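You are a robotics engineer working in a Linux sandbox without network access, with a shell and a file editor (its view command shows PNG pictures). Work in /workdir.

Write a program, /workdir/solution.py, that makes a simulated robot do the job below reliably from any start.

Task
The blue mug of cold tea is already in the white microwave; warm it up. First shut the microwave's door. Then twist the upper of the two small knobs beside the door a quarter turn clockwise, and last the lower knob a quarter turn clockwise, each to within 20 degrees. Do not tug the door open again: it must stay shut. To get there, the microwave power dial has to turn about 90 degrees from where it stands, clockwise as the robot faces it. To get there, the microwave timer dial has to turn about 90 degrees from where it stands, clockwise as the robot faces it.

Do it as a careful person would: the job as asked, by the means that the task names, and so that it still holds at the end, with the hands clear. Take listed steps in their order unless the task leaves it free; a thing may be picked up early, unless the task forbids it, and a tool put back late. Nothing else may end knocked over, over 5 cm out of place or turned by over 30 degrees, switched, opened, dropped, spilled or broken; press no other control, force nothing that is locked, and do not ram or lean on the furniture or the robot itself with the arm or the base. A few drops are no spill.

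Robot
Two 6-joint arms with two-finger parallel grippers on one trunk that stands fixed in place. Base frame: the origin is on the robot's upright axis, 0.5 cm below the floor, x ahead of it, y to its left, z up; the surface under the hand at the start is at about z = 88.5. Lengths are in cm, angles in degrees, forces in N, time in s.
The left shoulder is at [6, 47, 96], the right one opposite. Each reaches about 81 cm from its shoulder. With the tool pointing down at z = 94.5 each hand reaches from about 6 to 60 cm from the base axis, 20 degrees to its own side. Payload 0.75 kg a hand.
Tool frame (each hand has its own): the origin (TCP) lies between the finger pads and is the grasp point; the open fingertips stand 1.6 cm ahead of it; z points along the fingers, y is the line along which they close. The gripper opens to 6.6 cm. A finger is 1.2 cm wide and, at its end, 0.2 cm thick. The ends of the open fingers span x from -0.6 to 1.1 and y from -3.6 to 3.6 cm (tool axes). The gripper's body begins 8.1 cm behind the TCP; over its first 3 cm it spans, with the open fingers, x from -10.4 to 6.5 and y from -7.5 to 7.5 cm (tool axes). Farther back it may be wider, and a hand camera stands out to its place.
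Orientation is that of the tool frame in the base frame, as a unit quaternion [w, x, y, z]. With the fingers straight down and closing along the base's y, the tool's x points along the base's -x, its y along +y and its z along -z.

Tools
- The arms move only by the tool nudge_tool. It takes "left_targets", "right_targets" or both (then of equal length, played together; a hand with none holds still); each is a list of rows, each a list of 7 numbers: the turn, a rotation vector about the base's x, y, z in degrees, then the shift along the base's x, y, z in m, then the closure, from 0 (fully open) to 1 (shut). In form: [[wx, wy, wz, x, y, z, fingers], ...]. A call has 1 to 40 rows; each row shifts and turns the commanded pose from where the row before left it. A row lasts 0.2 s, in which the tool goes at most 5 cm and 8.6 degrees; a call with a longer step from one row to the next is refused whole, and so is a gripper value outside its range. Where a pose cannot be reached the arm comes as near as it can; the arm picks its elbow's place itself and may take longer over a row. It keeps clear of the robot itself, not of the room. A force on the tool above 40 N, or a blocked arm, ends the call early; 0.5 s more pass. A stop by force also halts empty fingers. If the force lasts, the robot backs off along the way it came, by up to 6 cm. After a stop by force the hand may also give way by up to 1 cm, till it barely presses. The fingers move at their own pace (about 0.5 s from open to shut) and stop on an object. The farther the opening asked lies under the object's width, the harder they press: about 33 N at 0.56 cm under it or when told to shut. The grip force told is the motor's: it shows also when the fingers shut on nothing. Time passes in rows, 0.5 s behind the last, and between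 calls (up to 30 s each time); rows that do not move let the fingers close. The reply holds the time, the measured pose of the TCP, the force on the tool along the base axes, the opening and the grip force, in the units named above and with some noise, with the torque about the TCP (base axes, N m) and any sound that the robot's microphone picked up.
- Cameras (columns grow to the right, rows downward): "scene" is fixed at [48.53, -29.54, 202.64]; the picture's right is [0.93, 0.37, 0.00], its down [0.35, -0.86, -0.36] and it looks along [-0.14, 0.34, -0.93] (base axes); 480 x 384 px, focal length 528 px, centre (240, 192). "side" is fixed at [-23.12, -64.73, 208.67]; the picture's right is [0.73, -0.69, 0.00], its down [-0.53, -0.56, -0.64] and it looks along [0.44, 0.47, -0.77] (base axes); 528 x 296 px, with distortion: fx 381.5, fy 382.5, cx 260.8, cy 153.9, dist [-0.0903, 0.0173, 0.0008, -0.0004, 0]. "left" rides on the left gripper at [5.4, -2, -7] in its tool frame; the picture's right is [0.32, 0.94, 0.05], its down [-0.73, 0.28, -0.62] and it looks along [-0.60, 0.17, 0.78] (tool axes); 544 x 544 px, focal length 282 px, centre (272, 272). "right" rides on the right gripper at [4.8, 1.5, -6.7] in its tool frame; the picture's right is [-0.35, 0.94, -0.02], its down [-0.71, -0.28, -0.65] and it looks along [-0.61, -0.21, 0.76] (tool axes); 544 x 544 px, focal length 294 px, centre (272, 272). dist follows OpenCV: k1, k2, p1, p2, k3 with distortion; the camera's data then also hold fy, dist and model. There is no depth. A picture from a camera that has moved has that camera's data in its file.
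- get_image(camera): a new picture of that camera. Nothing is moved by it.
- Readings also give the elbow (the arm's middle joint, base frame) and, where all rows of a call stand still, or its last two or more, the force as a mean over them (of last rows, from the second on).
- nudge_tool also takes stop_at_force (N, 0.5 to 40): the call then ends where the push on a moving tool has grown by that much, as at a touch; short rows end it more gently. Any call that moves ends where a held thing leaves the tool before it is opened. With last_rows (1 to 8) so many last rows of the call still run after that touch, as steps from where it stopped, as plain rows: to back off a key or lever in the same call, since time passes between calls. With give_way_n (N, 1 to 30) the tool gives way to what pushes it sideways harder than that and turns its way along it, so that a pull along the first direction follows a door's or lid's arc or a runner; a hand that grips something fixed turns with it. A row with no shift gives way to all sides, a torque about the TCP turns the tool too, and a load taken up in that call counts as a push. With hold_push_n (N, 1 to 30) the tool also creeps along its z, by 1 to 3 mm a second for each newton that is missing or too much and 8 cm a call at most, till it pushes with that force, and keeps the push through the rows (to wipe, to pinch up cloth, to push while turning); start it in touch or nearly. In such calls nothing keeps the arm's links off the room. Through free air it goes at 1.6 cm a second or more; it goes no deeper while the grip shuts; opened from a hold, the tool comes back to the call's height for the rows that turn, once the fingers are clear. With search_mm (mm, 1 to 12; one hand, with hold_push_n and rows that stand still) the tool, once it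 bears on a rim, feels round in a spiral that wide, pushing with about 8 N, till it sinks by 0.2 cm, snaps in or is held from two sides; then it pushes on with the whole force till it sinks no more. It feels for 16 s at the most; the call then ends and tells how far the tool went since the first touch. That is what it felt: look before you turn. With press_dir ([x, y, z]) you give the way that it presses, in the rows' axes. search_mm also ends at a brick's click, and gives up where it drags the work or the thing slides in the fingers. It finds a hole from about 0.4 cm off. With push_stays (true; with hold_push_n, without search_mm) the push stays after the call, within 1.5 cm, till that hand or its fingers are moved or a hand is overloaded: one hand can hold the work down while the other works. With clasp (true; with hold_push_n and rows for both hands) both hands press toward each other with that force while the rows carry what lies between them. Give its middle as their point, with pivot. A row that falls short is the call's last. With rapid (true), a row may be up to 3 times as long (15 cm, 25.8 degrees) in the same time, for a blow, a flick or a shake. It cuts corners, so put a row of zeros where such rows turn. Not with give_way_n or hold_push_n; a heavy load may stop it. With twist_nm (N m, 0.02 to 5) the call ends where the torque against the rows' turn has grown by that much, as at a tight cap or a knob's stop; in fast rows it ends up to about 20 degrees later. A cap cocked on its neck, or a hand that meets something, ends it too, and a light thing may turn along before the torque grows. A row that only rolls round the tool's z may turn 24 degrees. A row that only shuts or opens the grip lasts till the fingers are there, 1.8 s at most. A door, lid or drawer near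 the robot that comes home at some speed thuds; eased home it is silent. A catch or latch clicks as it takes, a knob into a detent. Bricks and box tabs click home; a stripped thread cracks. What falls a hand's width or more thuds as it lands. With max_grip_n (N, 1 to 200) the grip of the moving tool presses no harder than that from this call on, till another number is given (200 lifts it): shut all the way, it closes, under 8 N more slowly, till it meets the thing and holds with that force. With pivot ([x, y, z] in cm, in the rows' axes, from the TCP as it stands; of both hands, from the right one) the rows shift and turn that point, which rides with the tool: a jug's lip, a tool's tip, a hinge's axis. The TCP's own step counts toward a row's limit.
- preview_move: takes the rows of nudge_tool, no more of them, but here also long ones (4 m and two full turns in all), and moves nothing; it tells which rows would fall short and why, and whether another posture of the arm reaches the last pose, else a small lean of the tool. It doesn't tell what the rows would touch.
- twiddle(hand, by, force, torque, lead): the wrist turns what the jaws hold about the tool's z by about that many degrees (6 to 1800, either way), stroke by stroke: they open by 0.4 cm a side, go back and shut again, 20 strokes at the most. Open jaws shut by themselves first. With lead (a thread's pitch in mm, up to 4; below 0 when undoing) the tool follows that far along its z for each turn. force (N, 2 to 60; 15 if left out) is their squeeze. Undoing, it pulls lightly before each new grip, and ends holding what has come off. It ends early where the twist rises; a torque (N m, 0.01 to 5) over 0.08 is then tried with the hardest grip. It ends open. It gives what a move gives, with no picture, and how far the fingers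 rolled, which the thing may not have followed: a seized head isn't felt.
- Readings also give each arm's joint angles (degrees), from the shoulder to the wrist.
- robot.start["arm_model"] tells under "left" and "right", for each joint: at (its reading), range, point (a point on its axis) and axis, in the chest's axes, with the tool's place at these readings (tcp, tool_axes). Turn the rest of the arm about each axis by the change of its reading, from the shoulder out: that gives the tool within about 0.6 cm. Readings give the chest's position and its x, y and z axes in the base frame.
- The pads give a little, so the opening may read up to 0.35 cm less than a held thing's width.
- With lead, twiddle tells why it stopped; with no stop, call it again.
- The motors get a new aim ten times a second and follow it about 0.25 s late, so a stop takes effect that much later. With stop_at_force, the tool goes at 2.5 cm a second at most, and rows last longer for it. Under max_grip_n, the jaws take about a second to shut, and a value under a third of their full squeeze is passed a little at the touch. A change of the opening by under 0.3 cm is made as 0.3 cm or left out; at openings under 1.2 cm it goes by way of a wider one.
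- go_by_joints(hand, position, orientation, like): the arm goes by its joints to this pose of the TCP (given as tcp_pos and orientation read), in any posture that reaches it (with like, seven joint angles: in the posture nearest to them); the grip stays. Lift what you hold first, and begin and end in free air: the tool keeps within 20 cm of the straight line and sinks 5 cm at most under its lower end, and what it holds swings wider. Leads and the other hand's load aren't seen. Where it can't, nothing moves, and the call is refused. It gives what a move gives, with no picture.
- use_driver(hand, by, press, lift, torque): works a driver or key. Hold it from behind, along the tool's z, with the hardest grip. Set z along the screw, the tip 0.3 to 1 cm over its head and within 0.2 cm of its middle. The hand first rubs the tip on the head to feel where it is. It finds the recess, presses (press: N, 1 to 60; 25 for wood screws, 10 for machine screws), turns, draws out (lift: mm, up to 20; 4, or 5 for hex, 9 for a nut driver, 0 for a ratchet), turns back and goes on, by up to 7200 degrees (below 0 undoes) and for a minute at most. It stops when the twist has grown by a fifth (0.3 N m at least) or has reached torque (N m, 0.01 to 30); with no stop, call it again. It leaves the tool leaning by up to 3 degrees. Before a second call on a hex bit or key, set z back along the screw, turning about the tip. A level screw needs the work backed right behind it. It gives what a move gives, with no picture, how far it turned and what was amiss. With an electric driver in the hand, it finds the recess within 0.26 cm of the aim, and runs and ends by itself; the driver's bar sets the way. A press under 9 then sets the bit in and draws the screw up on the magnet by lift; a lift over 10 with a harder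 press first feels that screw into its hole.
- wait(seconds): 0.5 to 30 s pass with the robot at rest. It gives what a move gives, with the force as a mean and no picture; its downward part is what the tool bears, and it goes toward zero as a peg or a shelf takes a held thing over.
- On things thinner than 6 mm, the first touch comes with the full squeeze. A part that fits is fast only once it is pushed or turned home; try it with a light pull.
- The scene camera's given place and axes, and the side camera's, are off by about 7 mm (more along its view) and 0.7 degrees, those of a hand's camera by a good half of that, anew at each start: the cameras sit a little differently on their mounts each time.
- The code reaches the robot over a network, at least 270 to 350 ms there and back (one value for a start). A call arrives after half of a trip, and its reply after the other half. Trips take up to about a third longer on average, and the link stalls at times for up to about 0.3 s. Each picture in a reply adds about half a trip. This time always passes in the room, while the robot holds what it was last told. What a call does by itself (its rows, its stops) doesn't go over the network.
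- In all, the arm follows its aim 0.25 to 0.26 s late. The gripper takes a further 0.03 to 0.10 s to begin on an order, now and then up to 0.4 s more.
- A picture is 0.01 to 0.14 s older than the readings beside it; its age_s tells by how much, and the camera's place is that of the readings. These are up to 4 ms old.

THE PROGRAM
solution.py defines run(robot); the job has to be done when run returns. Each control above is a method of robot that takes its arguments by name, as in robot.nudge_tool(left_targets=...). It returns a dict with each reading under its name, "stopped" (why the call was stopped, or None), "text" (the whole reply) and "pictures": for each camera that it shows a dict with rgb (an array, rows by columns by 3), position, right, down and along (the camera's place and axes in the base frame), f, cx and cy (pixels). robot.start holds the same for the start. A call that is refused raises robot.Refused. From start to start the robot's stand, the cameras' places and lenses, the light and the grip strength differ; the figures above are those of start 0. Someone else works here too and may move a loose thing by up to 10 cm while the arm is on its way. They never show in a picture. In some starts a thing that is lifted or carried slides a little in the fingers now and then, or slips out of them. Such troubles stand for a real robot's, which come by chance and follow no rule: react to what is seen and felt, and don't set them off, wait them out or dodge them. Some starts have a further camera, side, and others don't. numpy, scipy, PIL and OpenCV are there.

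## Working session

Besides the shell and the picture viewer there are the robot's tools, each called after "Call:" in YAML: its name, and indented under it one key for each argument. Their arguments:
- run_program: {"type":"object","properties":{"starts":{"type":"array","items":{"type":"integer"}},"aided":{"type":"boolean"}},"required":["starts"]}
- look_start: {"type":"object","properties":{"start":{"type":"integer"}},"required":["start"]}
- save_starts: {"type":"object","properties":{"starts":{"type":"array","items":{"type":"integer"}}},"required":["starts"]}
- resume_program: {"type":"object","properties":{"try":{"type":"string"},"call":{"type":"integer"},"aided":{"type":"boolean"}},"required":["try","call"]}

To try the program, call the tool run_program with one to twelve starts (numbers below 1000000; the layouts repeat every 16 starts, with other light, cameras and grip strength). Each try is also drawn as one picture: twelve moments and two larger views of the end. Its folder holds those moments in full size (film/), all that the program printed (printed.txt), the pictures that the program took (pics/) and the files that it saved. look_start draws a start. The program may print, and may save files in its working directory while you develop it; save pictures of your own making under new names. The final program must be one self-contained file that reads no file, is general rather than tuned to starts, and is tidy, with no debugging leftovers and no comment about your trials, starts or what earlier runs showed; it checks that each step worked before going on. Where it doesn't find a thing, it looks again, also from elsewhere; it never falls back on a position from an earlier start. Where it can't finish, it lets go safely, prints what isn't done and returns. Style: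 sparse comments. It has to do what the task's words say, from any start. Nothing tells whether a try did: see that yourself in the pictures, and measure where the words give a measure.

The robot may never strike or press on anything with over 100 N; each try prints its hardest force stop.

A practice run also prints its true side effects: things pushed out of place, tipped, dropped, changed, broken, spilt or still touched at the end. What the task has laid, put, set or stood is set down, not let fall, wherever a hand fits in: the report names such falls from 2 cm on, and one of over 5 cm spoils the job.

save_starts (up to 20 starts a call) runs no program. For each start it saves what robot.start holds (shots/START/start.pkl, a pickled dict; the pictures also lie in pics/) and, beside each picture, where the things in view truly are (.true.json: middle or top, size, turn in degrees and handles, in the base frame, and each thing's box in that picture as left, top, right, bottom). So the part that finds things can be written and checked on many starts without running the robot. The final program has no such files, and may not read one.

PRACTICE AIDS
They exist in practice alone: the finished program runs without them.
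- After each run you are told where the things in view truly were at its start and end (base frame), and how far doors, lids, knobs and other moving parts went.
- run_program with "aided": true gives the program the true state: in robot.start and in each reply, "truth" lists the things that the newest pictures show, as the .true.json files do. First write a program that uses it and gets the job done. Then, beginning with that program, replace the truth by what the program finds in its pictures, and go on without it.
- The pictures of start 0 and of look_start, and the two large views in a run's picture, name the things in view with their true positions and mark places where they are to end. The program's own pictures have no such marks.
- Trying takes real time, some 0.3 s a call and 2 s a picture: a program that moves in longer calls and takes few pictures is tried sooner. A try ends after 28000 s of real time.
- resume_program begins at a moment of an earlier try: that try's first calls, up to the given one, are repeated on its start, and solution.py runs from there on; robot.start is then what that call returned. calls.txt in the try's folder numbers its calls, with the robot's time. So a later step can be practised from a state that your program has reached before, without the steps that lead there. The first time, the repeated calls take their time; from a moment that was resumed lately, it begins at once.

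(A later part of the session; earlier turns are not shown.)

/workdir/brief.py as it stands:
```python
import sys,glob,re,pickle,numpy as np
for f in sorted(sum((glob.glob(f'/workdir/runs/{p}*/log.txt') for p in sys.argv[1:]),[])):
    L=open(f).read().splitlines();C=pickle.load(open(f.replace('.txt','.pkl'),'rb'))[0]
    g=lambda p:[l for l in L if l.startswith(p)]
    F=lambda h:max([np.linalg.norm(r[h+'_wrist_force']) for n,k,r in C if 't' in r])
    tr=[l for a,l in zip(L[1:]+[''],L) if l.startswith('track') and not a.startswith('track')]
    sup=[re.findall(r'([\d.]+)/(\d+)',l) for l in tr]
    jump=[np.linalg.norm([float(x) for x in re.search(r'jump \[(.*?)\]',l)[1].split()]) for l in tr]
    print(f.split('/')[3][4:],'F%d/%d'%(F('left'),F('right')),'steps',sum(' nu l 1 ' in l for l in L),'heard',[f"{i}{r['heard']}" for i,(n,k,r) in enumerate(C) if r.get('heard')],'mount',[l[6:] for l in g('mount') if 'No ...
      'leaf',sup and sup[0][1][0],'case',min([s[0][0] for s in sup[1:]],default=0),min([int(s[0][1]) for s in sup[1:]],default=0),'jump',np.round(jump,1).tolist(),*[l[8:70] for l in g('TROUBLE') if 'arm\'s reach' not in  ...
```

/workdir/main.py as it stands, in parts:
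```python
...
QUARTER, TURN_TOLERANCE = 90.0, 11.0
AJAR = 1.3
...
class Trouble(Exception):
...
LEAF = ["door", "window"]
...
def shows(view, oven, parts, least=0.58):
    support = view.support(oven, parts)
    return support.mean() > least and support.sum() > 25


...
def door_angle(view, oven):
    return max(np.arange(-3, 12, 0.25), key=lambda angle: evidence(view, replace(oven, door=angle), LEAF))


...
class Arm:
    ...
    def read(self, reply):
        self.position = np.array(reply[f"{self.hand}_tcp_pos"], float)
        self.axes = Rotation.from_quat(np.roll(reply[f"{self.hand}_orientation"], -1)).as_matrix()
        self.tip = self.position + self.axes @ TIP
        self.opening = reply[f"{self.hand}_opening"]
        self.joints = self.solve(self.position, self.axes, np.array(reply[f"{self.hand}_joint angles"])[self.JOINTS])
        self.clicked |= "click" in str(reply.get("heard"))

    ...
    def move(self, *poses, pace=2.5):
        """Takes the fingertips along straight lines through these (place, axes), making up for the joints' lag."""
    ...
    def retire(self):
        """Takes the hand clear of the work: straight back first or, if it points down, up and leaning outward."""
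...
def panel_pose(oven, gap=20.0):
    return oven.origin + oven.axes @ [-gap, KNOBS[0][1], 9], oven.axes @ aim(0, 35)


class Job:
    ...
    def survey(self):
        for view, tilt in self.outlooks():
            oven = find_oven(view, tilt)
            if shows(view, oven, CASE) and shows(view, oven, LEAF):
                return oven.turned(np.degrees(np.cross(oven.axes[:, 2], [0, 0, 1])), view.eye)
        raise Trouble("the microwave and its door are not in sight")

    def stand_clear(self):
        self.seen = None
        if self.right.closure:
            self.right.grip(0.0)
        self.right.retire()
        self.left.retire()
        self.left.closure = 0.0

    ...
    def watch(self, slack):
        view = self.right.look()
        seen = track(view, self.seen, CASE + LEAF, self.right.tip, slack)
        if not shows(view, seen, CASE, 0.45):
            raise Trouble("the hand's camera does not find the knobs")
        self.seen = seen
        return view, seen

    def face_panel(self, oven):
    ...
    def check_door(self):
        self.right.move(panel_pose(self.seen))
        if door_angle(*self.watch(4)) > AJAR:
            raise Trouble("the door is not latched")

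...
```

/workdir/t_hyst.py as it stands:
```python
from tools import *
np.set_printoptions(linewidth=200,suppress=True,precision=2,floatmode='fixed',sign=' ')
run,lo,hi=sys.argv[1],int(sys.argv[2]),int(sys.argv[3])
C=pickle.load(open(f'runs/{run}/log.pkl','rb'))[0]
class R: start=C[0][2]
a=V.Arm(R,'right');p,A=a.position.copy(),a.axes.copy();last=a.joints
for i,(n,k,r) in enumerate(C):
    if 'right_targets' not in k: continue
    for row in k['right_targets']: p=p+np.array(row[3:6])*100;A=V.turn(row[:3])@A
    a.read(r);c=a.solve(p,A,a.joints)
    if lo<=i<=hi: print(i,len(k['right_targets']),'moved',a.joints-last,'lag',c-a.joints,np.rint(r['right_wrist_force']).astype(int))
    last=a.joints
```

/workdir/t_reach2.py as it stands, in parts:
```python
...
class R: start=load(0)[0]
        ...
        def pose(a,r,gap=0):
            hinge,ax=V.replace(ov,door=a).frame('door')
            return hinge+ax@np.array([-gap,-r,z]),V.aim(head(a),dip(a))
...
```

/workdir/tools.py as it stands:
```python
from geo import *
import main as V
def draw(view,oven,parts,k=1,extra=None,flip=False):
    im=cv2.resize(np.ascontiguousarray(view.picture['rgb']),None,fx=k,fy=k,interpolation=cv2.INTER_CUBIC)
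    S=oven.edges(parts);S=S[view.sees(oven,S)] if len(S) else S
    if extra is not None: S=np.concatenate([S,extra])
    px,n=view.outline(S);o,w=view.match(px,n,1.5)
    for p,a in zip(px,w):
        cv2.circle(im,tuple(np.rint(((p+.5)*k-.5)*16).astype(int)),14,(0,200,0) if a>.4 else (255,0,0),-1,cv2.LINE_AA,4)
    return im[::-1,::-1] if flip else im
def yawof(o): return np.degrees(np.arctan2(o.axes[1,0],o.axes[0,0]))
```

```bash
cd /workdir && python3 brief.py 013 | tr -d "',"; python3 t_hyst.py 013_start113 31 54; grep -h play runs/013*/log.txt
```

```text
start104 F29/19 steps 8 heard [25click 40click] mount [] door [0.25 0.5] fin [4.0 92.0 4.0 90.0] leaf 0.94 case 0.58 68 jump [0.4 0.5 1.3 0.4 0.2 0.3 0.3 0.3 0.3 0.3 0.4 0.3 0.9]
start105 F34/21 steps 8 heard [23click 40click] mount [] door [0.0 -0.25] fin [6.0 90.0 0.0 88.0] leaf 0.96 case 0.63 57 jump [1.3 2.9 1.6 0.4 0.3 0.1 0.4 0.2 0.6 0.3 0.5 0.0 0.5 0.2 1.8]
start106 F30/23 steps 10 heard [26click 45click] mount [] door [0.25 -0.25] fin [6.0 96.0 2.0 92.0] leaf 0.86 case 0.51 66 jump [0.6 1.2 0.7 0.2 0.4 0.2 0.0 0.2 0.2 0.7 0.2 0.1 0.3 0.2 1.2]
start108 F33/22 steps 9 heard [23click 42click] mount [] door [0.75 -0.5] fin [2.0 90.0 4.0 88.0] leaf 0.95 case 0.61 48 jump [0.8 2.9 2.1 0.6 0.1 0.5 0.3 0.4 0.4 0.9 0.6 0.1 0.4 0.1 0.5 0.3 1.9]
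start110 F33/27 steps 10 heard [25click 42click] mount [] door [-0.25 0.25] fin [-2.0 92.0 8.0 90.0] leaf 0.91 case 0.58 51 jump [0.9 1.8 1.7 0.5 0.1 0.2 0.3 0.2 1.2 0.3 0.3 0.1 0.3 0.1 2.2]
start113 F31/27 steps 10 heard [27click 44click] mount [] door [0.25 0.25] fin [0.0 92.0 6.0 88.0] leaf 0.91 case 0.57 63 jump [1.9 2.2 1.8 0.4 0.4 0.0 0.4 0.4 0.7 0.3 0.4 0.5 0.3 2.4]
32 18 moved [ -3.11   8.03  16.82 -45.35  -8.74 -33.15] lag [-0.08  1.57 -1.26 -1.05  1.18  0.39] [ 1  4  5]
33 5 moved [-1.97 -2.06  2.70 -1.83 -1.85  0.90] lag [-0.09 -0.91 -0.79 -1.32  1.06  1.64] [10 18 -3]
34 5 moved [ 1.57  1.74 -1.67  1.78  0.96 -1.44] lag [ 0.33  1.89 -2.29 -1.00  2.07  0.93] [ -8 -18   0]
35 5 moved [-4.35  4.42 -5.69 -2.40 -3.80 -0.12] lag [ 0.21  1.70 -2.28 -1.15  1.58  0.92] [-12 -16   1]
37 9 moved [ -5.28   5.34 -10.66   1.16  -3.94  -4.06] lag [ 0.07  1.77 -2.64 -0.98  1.46  0.68] [-16 -17  -1]
39 7 moved [-2.94  5.24 -9.81  2.70 -3.47 -5.47] lag [-0.04  1.76 -3.20 -0.37  0.98  0.14] [-17 -18  -1]
41 3 moved [ 0.17  1.34 -2.87  1.23  1.05 -0.94] lag [ 0.48  1.75 -3.32 -0.45  1.75  0.05] [-18 -21   0]
43 3 moved [ 0.02  0.18 -0.43  0.45 -0.01 -0.19] lag [ 0.28  0.44 -2.37 -0.98  1.31  0.46] [ 2  2  1]
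44 17 moved [ 0.14  0.40  0.33 -1.87  0.01 91.53] lag [ 0.14  0.04 -2.72  0.94  1.30 -1.11] [ -8 -14  -1]
45 3 moved [-0.03 -0.14  0.19 -1.89  0.70  1.90] lag [ 0.32  0.77 -3.05  1.44  0.61 -1.73] [ -9 -12   0]
46 5 moved [ 3.57 -4.63 10.15 -4.02  5.20  6.80] lag [ 0.51 -1.61 -1.55  1.07  0.92 -0.99] [16 21 -2]
48 6 moved [ 4.67 -6.39 10.77 -0.64  5.55  3.92] lag [ 0.38 -1.64 -1.19  0.78  0.59 -0.60] [14 20 -3]
50 21 moved [ -1.20   4.97   7.35  -2.55  -3.22 -80.05] lag [ 0.07  1.58 -2.50 -0.37  1.75 -0.06] [-10 -15   3]
52 9 moved [ -4.74   6.21 -10.15  -1.49  -3.57  -3.90] lag [ 0.23  1.73 -3.14 -0.32  1.47 -0.09] [-14 -15   4]
54 7 moved [-2.51  4.96 -9.85  1.05 -2.81 -4.08] lag [ 0.00  1.69 -3.08 -0.38  1.32  0.26] [-16 -18   2]
play [0.26 0.73 0.55 0.04 0.24 0.08]
play [0.06 0.94 0.47 0.01 0.08 0.15]
play [0.07 0.51 0.44 0.17 0.12 0.16]
play [0.13 0.9 0.5 0.34 0.06 0.41]
play [0.11 0.43 0.26 0.14 0.13 0.09]
play [0.09 0.97 0.35 0.07 0.12 0.17]
play [0.21 0.57 0.42 0.13 0.23 0.1 ]
play [0.17 0.85 0.35 0.05 0.2 0. ]
play [0.11 0.57 0.35 0.05 0.09 0.01]
play [0.08 0.86 0.41 0.25 0.1 0.39]
play [0.06 0.63 0.21 0.18 0.12 0.29]
play [0.18 1.17 0.57 0.09 0.44 0.24]
```

```bash
cd /workdir && cat mk.sh && wc -l main.py && sed -n 1,420p main.py
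```

```text
#!/bin/sh
cd /workdir; if [ "$1" = dev ]; then cat main.py devlog.py $2 > solution.py; else cp main.py solution.py; fi
722 main.py
"""Shuts the microwave's door, then gives each of its two knobs a quarter turn. Units: cm, degrees, N."""
from contextlib import suppress
from dataclasses import dataclass, replace
from functools import partial
from itertools import product

import cv2
import numpy as np
from scipy.spatial.transform import Rotation

# The microwave's shape. Origin on the hinge, x into the oven, y to the left, z up.
BOTTOM, TOP = -11.95, 13.25
BODY = ((3.1, 35.4), (-45.58, 0.2), (BOTTOM, TOP))
PANEL = ((0.0, 3.1), (-45.58, -34.64), (BOTTOM, TOP))
DOOR = ((0.0, 2.8), (-34.31, 0.0), (BOTTOM, TOP))
WINDOW = ((-28.86, -4.35), (-7.25, 9.15))
HANDLE = ((-4.7, 0.0), (-32.7, -30.7), (-8.8, 10.0))
KNOBS = ((0.0, -40.15, 5.95), (0.0, -40.15, -3.75))
DISC_FOOT_RADIUS, DISC_RADIUS, DISC_HEIGHT = 1.96, 1.8, 2.28
FIN = ((-3.28, -DISC_HEIGHT), (-0.46, 0.46), (-1.8, 1.8))
FEET = -14.3

# The +y finger, shut, in tool axes: its outline from the hand's camera, and its bulk.
FINGER_LINES = (((-0.25, 0.04, 1.29), (-1.79, 0.46, -3.0)),
                ((0.0, 0.0, 1.64), (0.72, 0.0, 1.64)),
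                ((0.89, 0.34, 1.42), (1.48, 1.6, -1.5)))
FINGER_BULK = ((-0.12, 0, 1.64), (0.85, 0, 1.64), (0.85, 0.25, 1.64), (-2.9, 0.7, -6), (2, 0.7, -6),
               (-2.9, 4, -6), (2, 4, -6), (1.9, 4, -3.5))
TIP = np.array([0, 0, 1.6])

SURFACE_Z = 88.5
TRAVEL_Z = SURFACE_Z - FEET + TOP + 9
PUSH_HEIGHT = 10.8
GRIP_GAP = 1.0
GRIP_ROLL = -75.0  # leaves the wrist room for the clockwise turn
QUARTER, TURN_TOLERANCE = 90.0, 11.0
AJAR = 1.3
PRESS_WAY = np.array([1, 0.4, 0])


class Trouble(Exception):
    pass


def turn(vector):
    return Rotation.from_rotvec(vector, degrees=True).as_matrix()


def turn_between(start, end):
    return Rotation.from_matrix(end @ start.T).as_rotvec(degrees=True)


def aim(heading, dip, roll=0):
    """Tool axes with the fingers pointing that way; without roll the hand's camera is underneath."""
    return Rotation.from_euler("ZYX", [heading, dip, roll], degrees=True).as_matrix() @ turn([0, 90, 0])


def grid(*ranges):
    return np.array(list(product(*ranges)), float)


# ---------------------------------------------------------------- the model

@dataclass
class Oven:
    origin: np.ndarray
    axes: np.ndarray
    door: float = 0.0
    knobs: tuple = (0.0, 0.0)

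    def frame(self, link):
        if link == "body":
            return self.origin, self.axes
        if link == "door":
            return self.origin, self.axes @ turn([0, 0, -self.door])
        return self.origin + self.axes @ KNOBS[link], self.axes @ turn([self.knobs[link], 0, 0])

    def changed(self, delta, about):
        """delta: shift (3), turn round the point `about` (3), swing of the door."""
        rot = turn(delta[3:6])
        return Oven(about + rot @ (self.origin - about) + delta[:3], rot @ self.axes, self.door + delta[6], self.knobs)

    def turned(self, vector, about):
        return self.changed(np.r_[0, 0, 0, vector, 0], about)

    def edges(self, parts):
        placed = []
        for link, samples in (EDGES[part] for part in parts):
            origin, axes = self.frame(link)
            placed.append(samples @ axes.T + origin)
        return np.concatenate(placed)

    def hides(self, points, eye):
        hidden = np.zeros(len(points), bool)
        for link, solid in SOLIDS:
            origin, axes = self.frame(link)
            hidden |= blocks(solid, (points - origin) @ axes, (eye - origin) @ axes)
        return hidden


def line(a, b, spacing):
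    """Edge samples: pairs of a point and a near neighbour along the edge."""
    a, b = np.array(a, float), np.array(b, float)
    length = np.linalg.norm(b - a)
    count = max(2, round(length / spacing))
    points = a + np.outer((np.arange(count) + 0.5) / count, b - a)
    return np.stack([points, points + 0.02 * (b - a) / length], 1)


def box_edges(box, spacing):
    corners = sorted(set(product(*box)))
    return np.concatenate([line(a, b, spacing) for a, b in product(corners, corners)
                           if a < b and np.count_nonzero(np.subtract(a, b)) == 1])


def circle(x, radius, count=36):
    angle = np.linspace(0, 2 * np.pi, count, endpoint=False)[:, None] + [0, 0.01]
    return np.stack([np.full_like(angle, x), radius * np.cos(angle), radius * np.sin(angle)], -1)


def box_solid(box):
    low, high = np.transpose(box)
    return np.vstack([np.eye(3), -np.eye(3)]), np.r_[high, -low]


def disc_solid():
    sides = circle(0, 1)[:, 0]
    return np.vstack([sides, [1, 0, 0], [-1, 0, 0]]), np.r_[[DISC_RADIUS] * len(sides), 0, DISC_HEIGHT]


def blocks(solid, points, eye):
    """Whether a convex solid (normals . p <= limits) lies between each point and the eye."""
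    normals, limits = solid
    slope = (eye - points) @ normals.T + 1e-9
    crossing = (limits - 0.03 - points @ normals.T) / slope
    enters = np.where(slope < 0, crossing, 0).max(1).clip(0)
    return enters < np.where(slope > 0, crossing, 1).min(1)


DISC_EDGES = np.concatenate([circle(0, DISC_FOOT_RADIUS), circle(-DISC_HEIGHT, DISC_RADIUS)])
EDGES = {
    "body": ("body", box_edges(BODY, 1.5)),
    "panel": ("body", box_edges(PANEL, 0.7)),
    "door": ("door", box_edges(DOOR, 1.0)),
    "window": ("door", np.concatenate([box_edges(((x, x), *WINDOW), 1.0) for x in DOOR[0]])),
    **{("disc", k): (k, DISC_EDGES) for k in (0, 1)},
    **{("fin", k): (k, box_edges(FIN, 0.3)) for k in (0, 1)},
}
SOLIDS = [("body", box_solid(BODY)), ("body", box_solid(PANEL)), ("door", box_solid(DOOR)),
          ("door", box_solid(HANDLE)), *product((0, 1), (disc_solid(), box_solid(FIN)))]
CASE = ["body", "panel", ("disc", 0), ("disc", 1)]
LEAF = ["door", "window"]
FINS = [("fin", 0), ("fin", 1)]


# ---------------------------------------------------------------- seeing

class View:
    BINS = 16

    def __init__(self, picture, faint=0.012):
        self.picture, self.faint = picture, faint
        self.eye = np.array(picture["position"], float)
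        self.axes = np.array([picture["right"], picture["down"], picture["along"]], float)
        image = cv2.GaussianBlur(np.asarray(picture["rgb"], np.float32), (0, 0), 0.8)
        level = cv2.GaussianBlur(image, (0, 0), 5) + 0.5 * image.mean()
        self.gx, self.gy = (cv2.Scharr(image, -1, dx, 1 - dx) / (32 * level) for dx in (1, 0))
        self.free = np.zeros(image.shape[:2], bool)
        self.free[3:-3, 3:-3] = True
        self.maps = None

    def project(self, points):
        pic = self.picture
        local = (points - self.eye) @ self.axes.T
        depth = np.maximum(local[..., 2], 0.1)
        x, y = local[..., 0] / depth, local[..., 1] / depth
        if pic.get("dist") is not None:
            k1, k2, p1, p2, k3 = pic["dist"]
            x, y = x.clip(-1.3, 1.3), y.clip(-1.0, 1.0)
            r = x * x + y * y
            gain = 1 + r * (k1 + r * (k2 + r * k3))
            x, y = (x * gain + 2 * p1 * x * y + p2 * (r + 2 * x * x),
                    y * gain + p1 * (r + 2 * y * y) + 2 * p2 * x * y)
        return np.stack([pic["cx"] + pic["f"] * x, pic["cy"] + pic.get("fy", pic["f"]) * y], -1) - 0.5

    def cells(self, pixels):
        rows, columns = self.free.shape
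        index = np.rint(pixels).astype(int)
        return index[..., 1].clip(0, rows - 1), index[..., 0].clip(0, columns - 1)

    def cover(self, points):
        """Leaves out what lies behind the hull of these points."""
        mask = np.zeros(self.free.shape, np.uint8)
        cv2.fillConvexPoly(mask, cv2.convexHull(self.project(points).astype(np.int32)), 1)
        self.free &= cv2.dilate(mask, np.ones((9, 9))) == 0

    def outline(self, samples):
        """Pixel and unit normal of each edge sample."""
        pixels = self.project(samples)
        along = pixels[:, 1] - pixels[:, 0]
        along /= np.linalg.norm(along, axis=1, keepdims=True) + 1e-12
        return pixels[:, 0], along[:, ::-1] * [1, -1]

    def strength(self, across, along):
        across, along = (across ** 2).mean(-1), (along ** 2).mean(-1)
        return across / (across + 5 * along + self.faint ** 2)

    def nearness(self, samples, shifts):
        """For each shift, the summed evidence that the samples lie near edges of their direction."""
        if self.maps is None:
            self.maps = np.array([self.edge_map(np.pi * k / self.BINS) for k in range(self.BINS)])
        normals = self.outline(samples + shifts.mean(0))[1]
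        bins = np.rint(np.arctan2(normals[:, 1], normals[:, 0]) / np.pi * self.BINS).astype(int) % self.BINS
        return self.maps[(bins, *self.cells(self.project(samples[:, 0] + shifts[:, None])))].sum(1)

    def edge_map(self, angle):
        c, s = float(np.cos(angle)), float(np.sin(angle))
        v, u = np.mgrid[-7:8, -7:8]
        kernel = np.exp(-((u * c + v * s) / 0.7) ** 2 - ((v * c - u * s) / 5) ** 2)
        gx, gy = (cv2.filter2D(g, -1, kernel / kernel.sum()) for g in (self.gx, self.gy))
        found = self.strength(gx * c + gy * s, gy * c - gx * s)
        return (cv2.GaussianBlur(cv2.dilate(found, np.ones((3, 3))), (0, 0), 1.5) - 0.2) * self.free

    def match(self, pixels, normals, reach):
        """Offset along each normal to the likeliest edge within reach, and its strength."""
        steps = np.arange(-reach - 0.5, reach + 0.6, 0.5)
        at = (pixels[:, None] + steps[:, None] * normals[:, None]).astype(np.float32)
        gx, gy = (cv2.remap(g, at[..., 0], at[..., 1], cv2.INTER_CUBIC) for g in (self.gx, self.gy))
        nx, ny = normals.T[:, :, None, None]
        across = gx * nx + gy * ny
        size = np.linalg.norm(across, axis=-1)
        before, middle, after = size[:, :-2], size[:, 1:-1], size[:, 2:]
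        strength = self.strength(across, gy * nx - gx * ny)[:, 1:-1] * (middle > before) * (middle >= after)
        offset = steps[1:-1] + 0.25 * (before - after) / np.minimum(before + after - 2 * middle, -1e-9)
        best = np.arange(len(pixels)), np.argmax(strength * middle ** 0.3 / (1 + (steps[1:-1] / reach) ** 2), 1)
        return np.where(strength[best] > 0, offset[best], 0), strength[best]

    def sees(self, oven, samples):
        return self.free[self.cells(self.project(samples[:, 0]))] & ~oven.hides(samples[:, 0], self.eye)

    def thinned(self, samples):
        """Counts edges that coincide in the picture only once."""
        cells = np.rint(self.project(samples[:, 0]) / 3) @ [1, 1e6]
        return samples[np.unique(cells, return_index=True)[1]]

    def support(self, oven, parts, reach=1.5):
        """The edge strength found at each sample of these parts that is in sight."""
        samples = oven.edges(parts)
        samples = self.thinned(samples[self.sees(oven, samples)])
        return self.match(*self.outline(samples), reach)[1] if len(samples) else np.zeros(1)


def fit_edges(view, place, usable, spread, reaches):
    """The parameters, expected within `spread` of zero, for which place() lies on the picture's edges."""
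    spread = np.array(spread, float)
    free = np.flatnonzero(spread)
    delta = np.zeros(len(spread))
    for reach in reaches:
        keep = usable(delta)
        if keep.sum() < 8:
            break
        pixels, normals = view.outline(place(delta)[keep])
        offset, strength = view.match(pixels, normals, reach)
        slopes = np.stack([((view.project(place(delta + 0.01 * step)[keep, 0]) - pixels) * normals).sum(1) / 0.01
                           for step in np.eye(len(delta))[free]], 1)
        prior = np.diag(4 / spread[free] ** 2)
        move = np.zeros(len(free))
        for scale in (1, 0.6, 0.4, 0.3, 0.3):
            weighted = slopes.T * strength / (1 + ((offset - slopes @ move) / (scale * reach)) ** 2)
            move = np.linalg.solve(weighted @ slopes + prior, weighted @ offset - prior @ delta[free])
        delta[free] += move
    return delta


def refine(view, oven, parts, spread, about, reaches=(5, 4, 3, 2, 2)):
    def usable(delta):
        trial = oven.changed(delta, about)
        return view.sees(trial, trial.edges(parts))

    delta = fit_edges(view, lambda d: oven.changed(d, about).edges(parts), usable, spread, reaches)
    return oven.changed(delta, about)


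def best_shift(view, oven, parts, shifts):
    samples = oven.edges(parts)
    scores = view.nearness(view.thinned(samples[~oven.hides(samples[:, 0], view.eye)]), shifts)
    return scores.max(), replace(oven, origin=oven.origin + shifts[scores.argmax()])


def leading(scored, count=1, apart=0.0):
    chosen = []
    for _, oven in sorted(scored, key=lambda pair: -pair[0]):
        if all(np.linalg.norm(oven.origin - other.origin) > apart for other in chosen):
            chosen.append(oven)
        if len(chosen) == count:
            break
    return chosen


def evidence(view, oven, parts):
    return (view.support(oven, parts) - 0.25).sum()


def shows(view, oven, parts, least=0.58):
    support = view.support(oven, parts)
    return support.mean() > least and support.sum() > 25


def find_oven(view, tilt=1):
    """Searches the work surface ahead; tilt is how far the camera's axes may be off."""
    block = grid(range(-5, 5), range(-5, 5), range(-(tilt // 2), tilt // 2 + 1))
    cases = [best_shift(view, Oven(origin, turn([0, 0, yaw]), 90), CASE, block)
             for origin in grid(range(45, 80, 10), range(15, 60, 10), [SURFACE_Z - FEET])
             for yaw in range(-20, 21, 2)]
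    near = grid([-1, 0, 1], [-1, 0, 1], [0])
    fits = []
    for case in leading(cases, 10, 2.5):
        oven, = leading([best_shift(view, replace(case, door=angle), CASE + LEAF, near) for angle in range(0, 105, 2)])
        oven = refine(view, oven, CASE + LEAF, [5, 5, 1, tilt, tilt, 5, 5], oven.origin)
        fits.append((evidence(view, oven, CASE + LEAF), oven))
    return leading(fits)[0]


def door_angle(view, oven):
    return max(np.arange(-3, 12, 0.25), key=lambda angle: evidence(view, replace(oven, door=angle), LEAF))


def track(view, oven, parts, about, slack):
    """The microwave as this camera sees it, given where it should be to within `slack`."""
    sideways, few = np.linspace(-slack, slack, 17), np.array([-slack, 0, slack])
    shifts = grid(sideways, sideways, 0.4 * few) @ view.axes
    turns = grid(few, few, np.linspace(-slack, slack, 5)) @ view.axes
    starts = leading([best_shift(view, oven.turned(vector, about), parts, shifts) for vector in turns], 8)
    fits = [refine(view, start, parts, [slack] * 6 + [0], about, (8, 6, 5, 4, 3, 2, 2)) for start in [oven, *starts]]
    best = max(fits, key=lambda fit: view.support(fit, parts).mean())
    return track(view, best, parts, about, slack / 2.5) if slack > 3 else best


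def with_knob(oven, k, angle):
    return replace(oven, knobs=tuple(angle if i == k else old for i, old in enumerate(oven.knobs)))


def fin_angle(sightings, k):
    """The angle of a knob's fin, which looks the same every half turn; None where it isn't clear."""
    angles = np.arange(-44, 136, 2.0)
    scores = np.array([sum(evidence(view, with_knob(oven, k, angle), [FINS[k]]) for view, oven in sightings)
                       for angle in angles])
    near = np.abs((angles - angles[scores.argmax()] + 90) % 180 - 90) < 15
    if scores.max() < max(scores[~near].max(), 0) + 3 * len(sightings):
        return None
    return angles[scores.argmax()]


def both_fingers(points, opening):
    points = np.add(points, [0, opening / 2, 0])
    return np.concatenate([points, points * [1, -1, 1]])


def carried(picture, rot, shift):
    """The picture with its camera turned and then shifted."""
    axes = {name: rot @ picture[name] for name in ("right", "down", "along")}
    return {**picture, **axes, "position": rot @ picture["position"] + shift}


def mount_error(picture, opening):
    """Shift and turn by which the fingers appear displaced to a camera given in tool axes, or None."""
    view = View(picture, faint=0.04)
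    samples = both_fingers(np.concatenate([line(a, b, 0.15) for a, b in FINGER_LINES]), opening)
    shifts = grid(*[np.linspace(-1.4, 1.4, 29)] * 3)
    shift = shifts[np.argmax(view.nearness(samples, shifts) - 3 * (shifts ** 2).sum(1))]

    def place(delta):
        return samples @ turn(delta[3:]).T + shift + delta[:3]

    delta = fit_edges(view, place, lambda _: np.ones(len(samples), bool), [1, 1, 1, 0.6, 0.6, 0.6], (4, 3, 2, 2))
    strength = view.match(*view.outline(place(delta)), 1.0)[1]
    return (shift + delta[:3], turn(delta[3:])) if strength.reshape(2, -1).mean(1).min() > 0.55 else None


# ---------------------------------------------------------------- moving

RESTS = {"left": (np.array([32, 42, TRAVEL_Z]), aim(-10, 55)), "right": (np.array([30, -26, TRAVEL_Z]), aim(40, 55))}
LOOKOUTS = {"left": [(np.array([24, 40, TRAVEL_Z + 10]), aim(-30, 30, roll)) for roll in (0, -140)],
            "right": [(np.array([28, -20, TRAVEL_Z + 10]), aim(50, 25, roll)) for roll in (0, 155)]}


class Arm:
    """One arm. Friction makes each joint trail its command, by up to the joint's play."""
    JOINTS = [0, 1, 3, 4, 5, 6]

    def __init__(self, robot, hand):
        self.robot, self.hand = robot, hand
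        model = robot.start["arm_model"][hand]
        self.home, self.limits, self.points, self.spins = (
            np.array(model[key], float)[self.JOINTS] for key in ("at", "range", "point", "axis"))
        self.points += robot.start["chest position"]
        self.home_pose = np.add(model["tcp"], robot.start["chest position"]), np.transpose(model["tool_axes"])
        self.clicked = False
        self.read(robot.start)
        self.command, self.aimed = self.joints, self.axes
        self.closure = 0.0
        self.play = np.zeros(6)
        self.mount = None

    def read(self, reply):
        self.position = np.array(reply[f"{self.hand}_tcp_pos"], float)
        self.axes = Rotation.from_quat(np.roll(reply[f"{self.hand}_orientation"], -1)).as_matrix()
        self.tip = self.position + self.axes @ TIP
        self.opening = reply[f"{self.hand}_opening"]
        self.joints = self.solve(self.position, self.axes, np.array(reply[f"{self.hand}_joint angles"])[self.JOINTS])
        self.clicked |= "click" in str(reply.get("heard"))

    def forward(self, joints):
        """The TCP, the tool's axes and their slopes by the joints."""
        rot, shift, lines = np.eye(3), np.zeros(3), []
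        for point, spin, angle in zip(self.points, self.spins, joints - self.home):
            lines.append((rot @ point + shift, rot @ spin))
            rot = rot @ turn(spin * angle)
            shift = lines[-1][0] - rot @ point
        tcp = rot @ self.home_pose[0] + shift
```

```bash
cd /workdir && sed -n 420,722p main.py; cat devlog.py
```

```text
        tcp = rot @ self.home_pose[0] + shift
        slopes = [np.r_[np.radians(np.cross(spin, tcp - point)), spin] for point, spin in lines]
        return tcp, rot @ self.home_pose[1], np.transpose(slopes)

    def solve(self, position, axes, joints):
        for _ in range(60):
            tcp, now, slopes = self.forward(joints)
            error = np.r_[position - tcp, turn_between(now, axes)]
            if np.abs(error).max() < 0.005:
                return joints
            step = np.linalg.solve(slopes.T @ slopes + 1e-5 * np.eye(6), slopes.T @ error)
            joints = joints + step * min(1, 15 / np.abs(step).max())
        raise Trouble(f"a pose is out of the {self.hand} arm's reach")

    def send(self, commands):
        """Plays one row for each of these joint commands."""
        if np.any(commands < self.limits[:, 0]) or np.any(commands > self.limits[:, 1]):
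            raise Trouble(f"a joint of the {self.hand} arm would meet its end")
        poses = [self.forward(joints)[:2] for joints in (self.command, *commands)]
        droop = self.aimed @ poses[0][1].T
        rows = [np.r_[droop @ turn_between(a[1], b[1]), (b[0] - a[0]) / 100, self.closure].tolist()
                for a, b in zip(poses, poses[1:])]
        for first in range(0, len(rows), 40):
            reply = self.robot.nudge_tool(**{f"{self.hand}_targets": rows[first:first + 40]})
            self.read(reply)
            cut_short = reply["stopped"] or next((key for key in reply if "out of reach" in key), None)
            if cut_short:
                self.command, self.aimed = self.joints, self.axes
                raise Trouble(cut_short)
        self.command, self.aimed = commands[-1], droop @ poses[-1][1]

    def move(self, *poses, pace=2.5):
        """Takes the fingertips along straight lines through these (place, axes), making up for the joints' lag."""
        before = joints = self.joints
        tip, axes, lag, commands = self.tip, self.axes, self.command - joints, []
        for goal, goal_axes in poses:
            spin = turn_between(axes, goal_axes)
            count = int(max(np.linalg.norm(goal - tip) / pace, np.linalg.norm(spin) / 5)) + 1
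            for part in np.arange(1, count + 1) / count:
                turned = turn(part * spin) @ axes
                step = self.solve(tip + part * (goal - tip) - turned @ TIP, turned, joints) - joints
                wanted = np.clip(lag + 15 * count * step, -self.play, self.play)
                if not commands:
                    commands += [joints + (lag + wanted) / 2, joints + wanted]
                    lag = wanted
                joints, lag = joints + step, lag + np.clip(wanted - lag, -1, 1)
                commands.append(joints + lag)
            tip, axes = goal, goal_axes
        self.send(commands)
        driven = (np.abs(lag) >= self.play - 0.01) & (np.abs(self.joints - before) > 0.2)
        self.command = self.joints + np.where(driven, lag, np.clip(self.command - self.joints, -self.play, self.play))

    def roll(self, angle):
        self.send([self.command + [0, 0, 0, 0, 0, part] for part in np.linspace(0, angle, int(abs(angle) / 6) + 2)])

    def press(self, shift, rows=1):
        position, axes, _ = self.forward(self.command)
        self.send([self.solve(position + shift * row, axes, self.command) for row in range(1, rows + 1)])

    def reaches(self, poses, bend):
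        """Whether the fingertips can follow these poses with the elbow so far bent and no joint near its end."""
        joints = self.joints
        for tip, axes in poses:
            try:
                joints = self.solve(tip - axes @ TIP, axes, joints)
            except Trouble:
                return False
            if joints[2] < bend or np.any((joints < self.limits[:, 0] + 5) | (joints > self.limits[:, 1] - 5)):
                return False
        return True

    def retire(self):
        """Takes the hand clear of the work: straight back first or, if it points down, up and leaning outward."""
        if self.axes[2, 2] < -0.95:
            outward = self.position - self.points[0]
            lean = turn(np.cross(outward, [0, 0, 30]) / np.hypot(*outward[:2]))
            self.move((np.r_[self.tip[:2], TRAVEL_Z], lean @ self.axes))
        elif self.tip[2] < TRAVEL_Z - 5:
            self.move((self.tip - 7 * self.axes[:, 2], self.axes), pace=1.5)
        self.move(RESTS[self.hand])

    def feel_play(self):
        lags = []
        for stroke in np.outer([-1, 1], [2, 4.5, -3, 2, 2, -2]):
            self.send([self.command + part * stroke for part in (0.25, 0.5, 0.75, 1, 1)])
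            lags.append(self.command - self.joints)
        lag = 0.85 * (lags[1] - lags[0]) / 2  # a little under, so that small steps don't overshoot
        self.play, self.command = np.abs(lag), self.joints + lag

    def grip(self, closure):
        """Sets the fingers, and takes the strain off the joints."""
        self.closure = closure
        self.send([self.joints] * 3)

    def look(self):
        picture = self.robot.get_image(camera=self.hand)["pictures"][self.hand]
        picture = carried(picture, self.axes.T, -self.axes.T @ self.position)
        if self.mount is None:
            self.mount = mount_error(picture, self.opening)
        shift, rot = self.mount or (np.zeros(3), np.eye(3))
        view = View(carried(picture, self.axes @ rot.T, self.position - self.axes @ rot.T @ shift))
        for finger in np.split(both_fingers(FINGER_BULK, self.opening), 2):
            view.cover(finger @ self.axes.T + self.position)
        return view


# ---------------------------------------------------------------- the job

def door_pose(oven, radius, angle, gap=0.0, lift=0.0):
    hinge, axes = replace(oven, door=angle).frame("door")
    dip = np.interp(angle, [0, 35, 100], [8, 28, 34])
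    return hinge + axes @ [-gap, -radius, PUSH_HEIGHT + lift], aim(-20 - 0.47 * angle, dip)


def panel_pose(oven, gap=20.0):
    return oven.origin + oven.axes @ [-gap, KNOBS[0][1], 9], oven.axes @ aim(0, 35)


class Job:
    def __init__(self, robot):
        self.robot = robot
        self.left, self.right = Arm(robot, "left"), Arm(robot, "right")
        self.seen, self.lean = None, 0
        self.first_angles, self.turned = {}, [0.0, 0.0]

    def outlooks(self):
        """Views of the work surface, each with how far its axes may be off."""
        for camera in ("scene", "side"):
            if camera in self.robot.start["pictures"]:
                yield View(self.robot.get_image(camera=camera)["pictures"][camera]), 1
        self.stand_clear()
        for arm in (self.left, self.right):
            arm.move(*LOOKOUTS[arm.hand])
            view = arm.look()
            arm.move(LOOKOUTS[arm.hand][0])
            yield view, 4

    def survey(self):
        for view, tilt in self.outlooks():
            oven = find_oven(view, tilt)
            if shows(view, oven, CASE) and shows(view, oven, LEAF):
                return oven.turned(np.degrees(np.cross(oven.axes[:, 2], [0, 0, 1])), view.eye)
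        raise Trouble("the microwave and its door are not in sight")

    def stand_clear(self):
        self.seen = None
        if self.right.closure:
            self.right.grip(0.0)
        self.right.retire()
        self.left.retire()
        self.left.closure = 0.0

    def shut_door(self):
        oven = self.survey()
        self.stand_clear()
        pose = self.face_door(oven)
        self.swing_door(pose, oven.door)
        self.latch_door(pose, oven.axes @ PRESS_WAY)
        self.left.retire()
        self.face_panel(oven)

    def face_door(self, oven):
        """Brings the left hand before the door's top frame; returns its pose there by the door's angle."""
        arm = self.left
        way = [(oven.door, 10, 11), *((angle,) for angle in np.linspace(oven.door, -5, 12))]
        for radius in range(27, 15, -1):
            if arm.reaches([door_pose(oven, radius, *spot) for spot in way], 45):
                break
        arm.move(door_pose(oven, radius, *way[0]))
        arm.feel_play()
        for gap, lift in ((10, 0), (11, -5), (8, 3)):
            arm.move(door_pose(oven, radius, oven.door, gap, lift))
            view = arm.look()
            seen = track(view, oven, CASE + LEAF, arm.tip, 4)
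            if shows(view, seen, LEAF, 0.68):
                return partial(door_pose, seen.turned(turn_between(seen.axes, oven.axes), arm.tip), radius)
        raise Trouble("the hand's camera does not find the door")

    def swing_door(self, pose, start):
        self.left.closure = 1.0
        self.left.move(pose(start, 3.5))
        for angle in np.arange(start, 15, -18):
            self.left.move(*map(pose, np.linspace(angle, max(angle - 18, 15), 4)), pace=1.6)

    def latch_door(self, pose, way):
        """Eases the door home till it clicks. A stiff catch stops a slow hand, so then the push gets brisker."""
        arm = self.left
        arm.clicked = False
        for step, rows in ((0.35, 1), (1.0, 6), (1.5, 4)):
            with suppress(Trouble):
                arm.move(pose(7), pace=0.7)
                for _ in range(round(6 / step / rows)):
                    if not arm.clicked:
                        arm.press(step * way, rows)
            if arm.clicked:
                return

    def knob_pose(self, k, gap=0.0):
        middle, axes = self.seen.frame(k)[0], self.seen.axes
        return middle - (GRIP_GAP + gap) * axes[:, 0], axes @ aim(self.lean, 0, GRIP_ROLL)

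    def watch(self, slack):
        view = self.right.look()
        seen = track(view, self.seen, CASE + LEAF, self.right.tip, slack)
        if not shows(view, seen, CASE, 0.45):
            raise Trouble("the hand's camera does not find the knobs")
        self.seen = seen
        return view, seen

    def face_panel(self, oven):
        self.seen = replace(oven, door=0)
        self.check_door()
        self.lean = 0  # a stretched arm's friction reads as a large force, so the wrist is kept nearer
        while self.lean < 12 and not self.right.reaches([self.knob_pose(0)], 60):
            self.lean += 2
        self.right.move(self.knob_pose(0, 12))
        self.right.feel_play()

    def check_door(self):
        self.right.move(panel_pose(self.seen))
        if door_angle(*self.watch(4)) > AJAR:
            raise Trouble("the door is not latched")

    def reach_round(self, k):
        """Brings the open fingers round a knob by sight; returns what was seen on the way."""
        arm, sightings = self.right, []
        for gap, slack, tolerance in ((8, 2.5, 2.0), (3.5, 1.2, 0.5), (0, 1.2, 0.3)):
            for tries in range(5):
                arm.move(self.knob_pose(k, gap), pace=0.7 * slack)
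                sightings.append(self.watch(slack))
                if np.abs((self.knob_pose(k, gap)[0] - arm.tip) @ arm.axes).max() < tolerance + 0.07 * tries:
                    break
            else:
                raise Trouble("the fingers do not settle round the knob")
        return sightings

    def twist(self, k, angle):
        arm = self.right
        arm.grip(1.0)
        if abs(arm.opening - 2 * DISC_FOOT_RADIUS) > 0.6:
            raise Trouble("the fingers missed the knob")
        before = arm.joints[5]
        try:
            arm.roll(angle)
        finally:
            self.turned[k] += arm.joints[5] - before
        arm.grip(0.0)

    def withdraw(self, k):
        arm, sightings = self.right, []
        for gap in (4, 9):
            arm.move((self.knob_pose(k, gap)[0], arm.axes), pace=1.5)
            sightings.append(self.watch(1.5))
        return sightings

    def missing_turn(self, k, sightings):
        """What is left of the quarter turn: as seen where the fin is clear, else as felt."""
        angle = fin_angle(sightings, k)
        first = self.first_angles.setdefault(k, angle)
        if None not in (first, angle):
            self.turned[k] = (angle - first + 45) % 180 - 45
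            self.seen = with_knob(self.seen, k, angle)
        return QUARTER - self.turned[k]

    def turn_knob(self, k):
        if self.seen is None:
            self.face_panel(self.survey())
        missing = self.missing_turn(k, self.reach_round(k))
        if abs(missing) < TURN_TOLERANCE:
            self.withdraw(k)
            return
        self.twist(k, missing)
        if abs(self.missing_turn(k, self.withdraw(k))) > TURN_TOLERANCE:
            raise Trouble("the knob did not follow the fingers")

    def attempt(self, step):
        """Tries a step up to three times; returns what kept it from working, or None."""
        troubles = (Trouble, self.robot.Refused)
        for _ in range(3):
            try:
                step()
                return None
            except troubles as trouble:
                reason = str(trouble)
            try:
                self.stand_clear()
            except troubles:
                break
        return reason


def run(robot):
    job = Job(robot)
    steps = {"shutting the door": job.shut_door,
             "turning the upper knob": partial(job.turn_knob, 0),
             "turning the lower knob": partial(job.turn_knob, 1),
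             "seeing that the door stayed shut": job.check_door}
    for index, step in enumerate(steps.values()):
        reason = job.attempt(step)
        if reason is not None:
            print(f"Not done: {', '.join(list(steps)[index:])} ({reason}).")
            return
    print("The door is shut and both knobs have had their quarter turn.")


import pickle as _pk, traceback as _tb
_LOG,_TXT=[],[]
def _say(*a): _TXT.append(' '.join(str(np.round(x,2)) if isinstance(x,(np.ndarray,float,np.floating)) else str(x) for x in a))
class _Spy:
    def __init__(s,r): s.r=r;s.start=r.start;s.Refused=r.Refused;_LOG.append(('start',{},r.start))
    def __getattr__(s,n):
        def f(**k):
            r=getattr(s.r,n)(**k);_LOG.append((n,k,r));i=len(_LOG)-1
            tr=[t['now'] for t in r.get('truth',[]) if 'microwave' in t['name']][:3]
            if n=='get_image': _say(i,'pic',k['camera'],tr)
            elif 't' in r:
                h=k.get('hand') or('left' if 'left_targets' in k else 'right')
                _say(i,n[:2],h[0],len(k.get(h+'_targets',[])),r['t'],r[h+'_tcp_pos'],'F',np.rint(r[h+'_wrist_force']).astype(int),'Tx',r[h+'_ft_torque'][0],'o',r[h+'_opening'],r[h+'_gripper_force'],np.rint(np.delete(r[h+'_joint angles'],2)).astype(int),r['stopped'] or '',r.get('heard',''),*[v for a,v in r.items() if 'reach' in a])
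            return r
        return f
_run,_move,_track,_play,_mount,_fin=run,Arm.move,track,Arm.feel_play,mount_error,fin_angle
def _m(s,*p,**k):
    _move(s,*p,**k);_say('     err',s.tip-p[-1][0],turn_between(p[-1][1],s.axes).round(1))
def _p(s): _play(s);_say('     play',s.play)
Arm.move,Arm.feel_play=_m,_p
_TR=[]
def track(view,oven,parts,about,slack):
    o=_track(view,oven,parts,about,slack);_TR.append((len(_LOG)-1,view.picture,view.free,vars(oven),vars(o),parts,about,slack))
    _say('     track tip',o.axes.T@(about-o.origin),'jump',o.axes.T@(about-o.origin)-oven.axes.T@(about-oven.origin),turn_between(oven.axes,o.axes).round(1),'sup',*['%.2f/%d'%(x.mean(),x.sum()) for x in(view.support(o,p) for p in(CASE,LEAF,FINS))]);return o
def mount_error(*a):
    m=_mount(*a);_say('     mount',m and m[0].round(2));return m
def fin_angle(s,k):
    a=_fin(s,k);_say('     fin',k,len(s),a);return a
_da,_fo=door_angle,find_oven
def door_angle(v,o):
    a=_da(v,o);_say('     door',a);return a
def find_oven(v,t):
    o=_fo(v,t);_say('     found',o.origin,o.door,*['%.2f/%d'%(x.mean(),x.sum()) for x in(v.support(o,p) for p in(CASE,LEAF))]);return o
def _ti(s,*a):
    Exception.__init__(s,*a);_say('TROUBLE',str(a)[:200])
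Trouble.__init__=_ti
def run(robot):
    try: _run(_Spy(robot))
    except Exception: print(_tb.format_exc()[-700:])
    finally:
        _pk.dump((_LOG,_TR),open('log.pkl','wb'));open('log.txt','w').write('\n'.join(' '.join(t.split()) for t in _TXT)+'\n')
```

```bash
cd /workdir && ls runs | tail -20; for d in runs/011_* runs/012_* runs/013_*; do echo $d; grep -B1 "^door" $d/log.txt | sed 's/.*sup//' | tr '\n' ' '; echo; done
```

```text
010_start2007
010_start2012
010_start2024
010_start24
011_start101
011_start102
011_start103
011_start97
011_start98
011_start99
012_start103
012_start97
012_start98
012_start99
013_start104
013_start105
013_start106
013_start108
013_start110
013_start113
runs/011_start101
 0.87/179 0.94/73 0.82/60 door 0.0 --  0.87/175 0.93/74 0.63/54 door 0.0 
runs/011_start102
 0.87/174 0.94/49 0.80/50 door -0.25 --  0.90/164 0.96/73 0.76/56 door 0.0 
runs/011_start103
 0.78/157 0.45/65 0.75/53 door 8.0 
runs/011_start97
 0.86/175 0.95/95 0.82/59 door 0.5 
runs/011_start98
 0.82/168 0.48/31 0.75/53 door 2.25 
runs/011_start99
 0.79/151 0.97/75 0.74/48 door 0.25 --  0.79/152 0.92/113 0.67/45 door 0.5 
runs/012_start103
 0.85/172 0.96/146 0.79/49 door 0.0 --  0.88/169 0.95/99 0.74/57 door 0.75 
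runs/012_start97
 0.86/172 0.93/98 0.82/56 door -0.25 --  0.87/173 0.94/53 0.70/59 door 0.0 
runs/012_start98
 0.87/172 0.96/62 0.75/56 door 0.25 --  0.87/174 0.94/67 0.72/60 door 0.5 
runs/012_start99
 0.79/144 0.97/69 0.77/49 door 0.0 --  0.76/135 0.97/79 0.46/31 door 0.0 --  0.79/154 0.93/119 0.46/33 door 0.25 
runs/013_start104
 0.87/166 0.96/72 0.81/52 door 0.25 --  0.89/168 0.96/96 0.71/53 door 0.5 
runs/013_start105
 0.86/180 0.95/98 0.83/65 door 0.0 --  0.86/158 0.96/61 0.55/49 door -0.25 
runs/013_start106
 0.79/147 0.97/66 0.69/46 door 0.25 --  0.83/156 0.93/100 0.65/51 door -0.25 
runs/013_start108
 0.85/151 0.96/57 0.81/60 door 0.75 --  0.88/148 0.95/44 0.72/62 door -0.5 
runs/013_start110
 0.80/150 0.92/71 0.73/57 door -0.25 --  0.84/148 0.92/43 0.58/51 door 0.25 
runs/013_start113
 0.81/159 0.96/103 0.75/54 door 0.25 --  0.85/161 0.96/55 0.62/53 door 0.25 
```

```bash
cd /workdir && cp main.py main_013.py && python3 - <<'E'
s=open('main.py').read()
def rep(a,b):
    global s
    assert s.count(a)==1,(a,s.count(a))
    s=s.replace(a,b)
rep("QUARTER, TURN_TOLERANCE = 90.0, 11.0","QUARTER, TURN_TOLERANCE = 90.0, 13.0")
rep("""        self.left.retire()
        self.face_panel(oven)
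""","""        self.left.retire()
        self.seen = oven
        self.face_panel()
""")
rep("CASE, 0.45):","CASE, 0.4):")
rep("""    def face_panel(self, oven):
        self.seen = replace(oven, door=0)
        self.check_door()
""","""    def face_panel(self):
        self.check_door()
""")
rep("""        self.right.move(panel_pose(self.seen))
        if door_angle(*self.watch(4)) > AJAR:
            raise Trouble("the door is not latched")
""","""        self.seen = replace(self.seen or self.survey(), door=0)
        self.right.move(panel_pose(self.seen))
        view, seen = self.watch(4)
        if not shows(view, seen, LEAF) or door_angle(view, seen) > AJAR:
            raise Trouble("the door is not latched")
""")
rep("self.face_panel(self.survey())","self.face_panel()")
rep("""            try:
                self.stand_clear()
            except troubles:
                break
        return reason
""","""            for _ in range(2):
                with suppress(*troubles):
                    self.stand_clear()
                    break
            else:
                break
        return reason
""")
open('main.py','w').write(s)
E
cat > hook1.py <<'E'

_latch,_twist=Job.latch_door,Job.twist
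_N={'l':0,'t':0}
def _l(s,pose,way):
    _N['l']+=1
    if _N['l']==1: s.left.move(pose(7),pace=0.7); return
    _latch(s,pose,way)
def _t(s,k,a):
    _N['t']+=1
    _twist(s,k,a*(0.5 if _N['t']==1 else 1))
Job.latch_door,Job.twist=_l,_t
E
./mk.sh dev hook1.py
```

```text
(no output)
```

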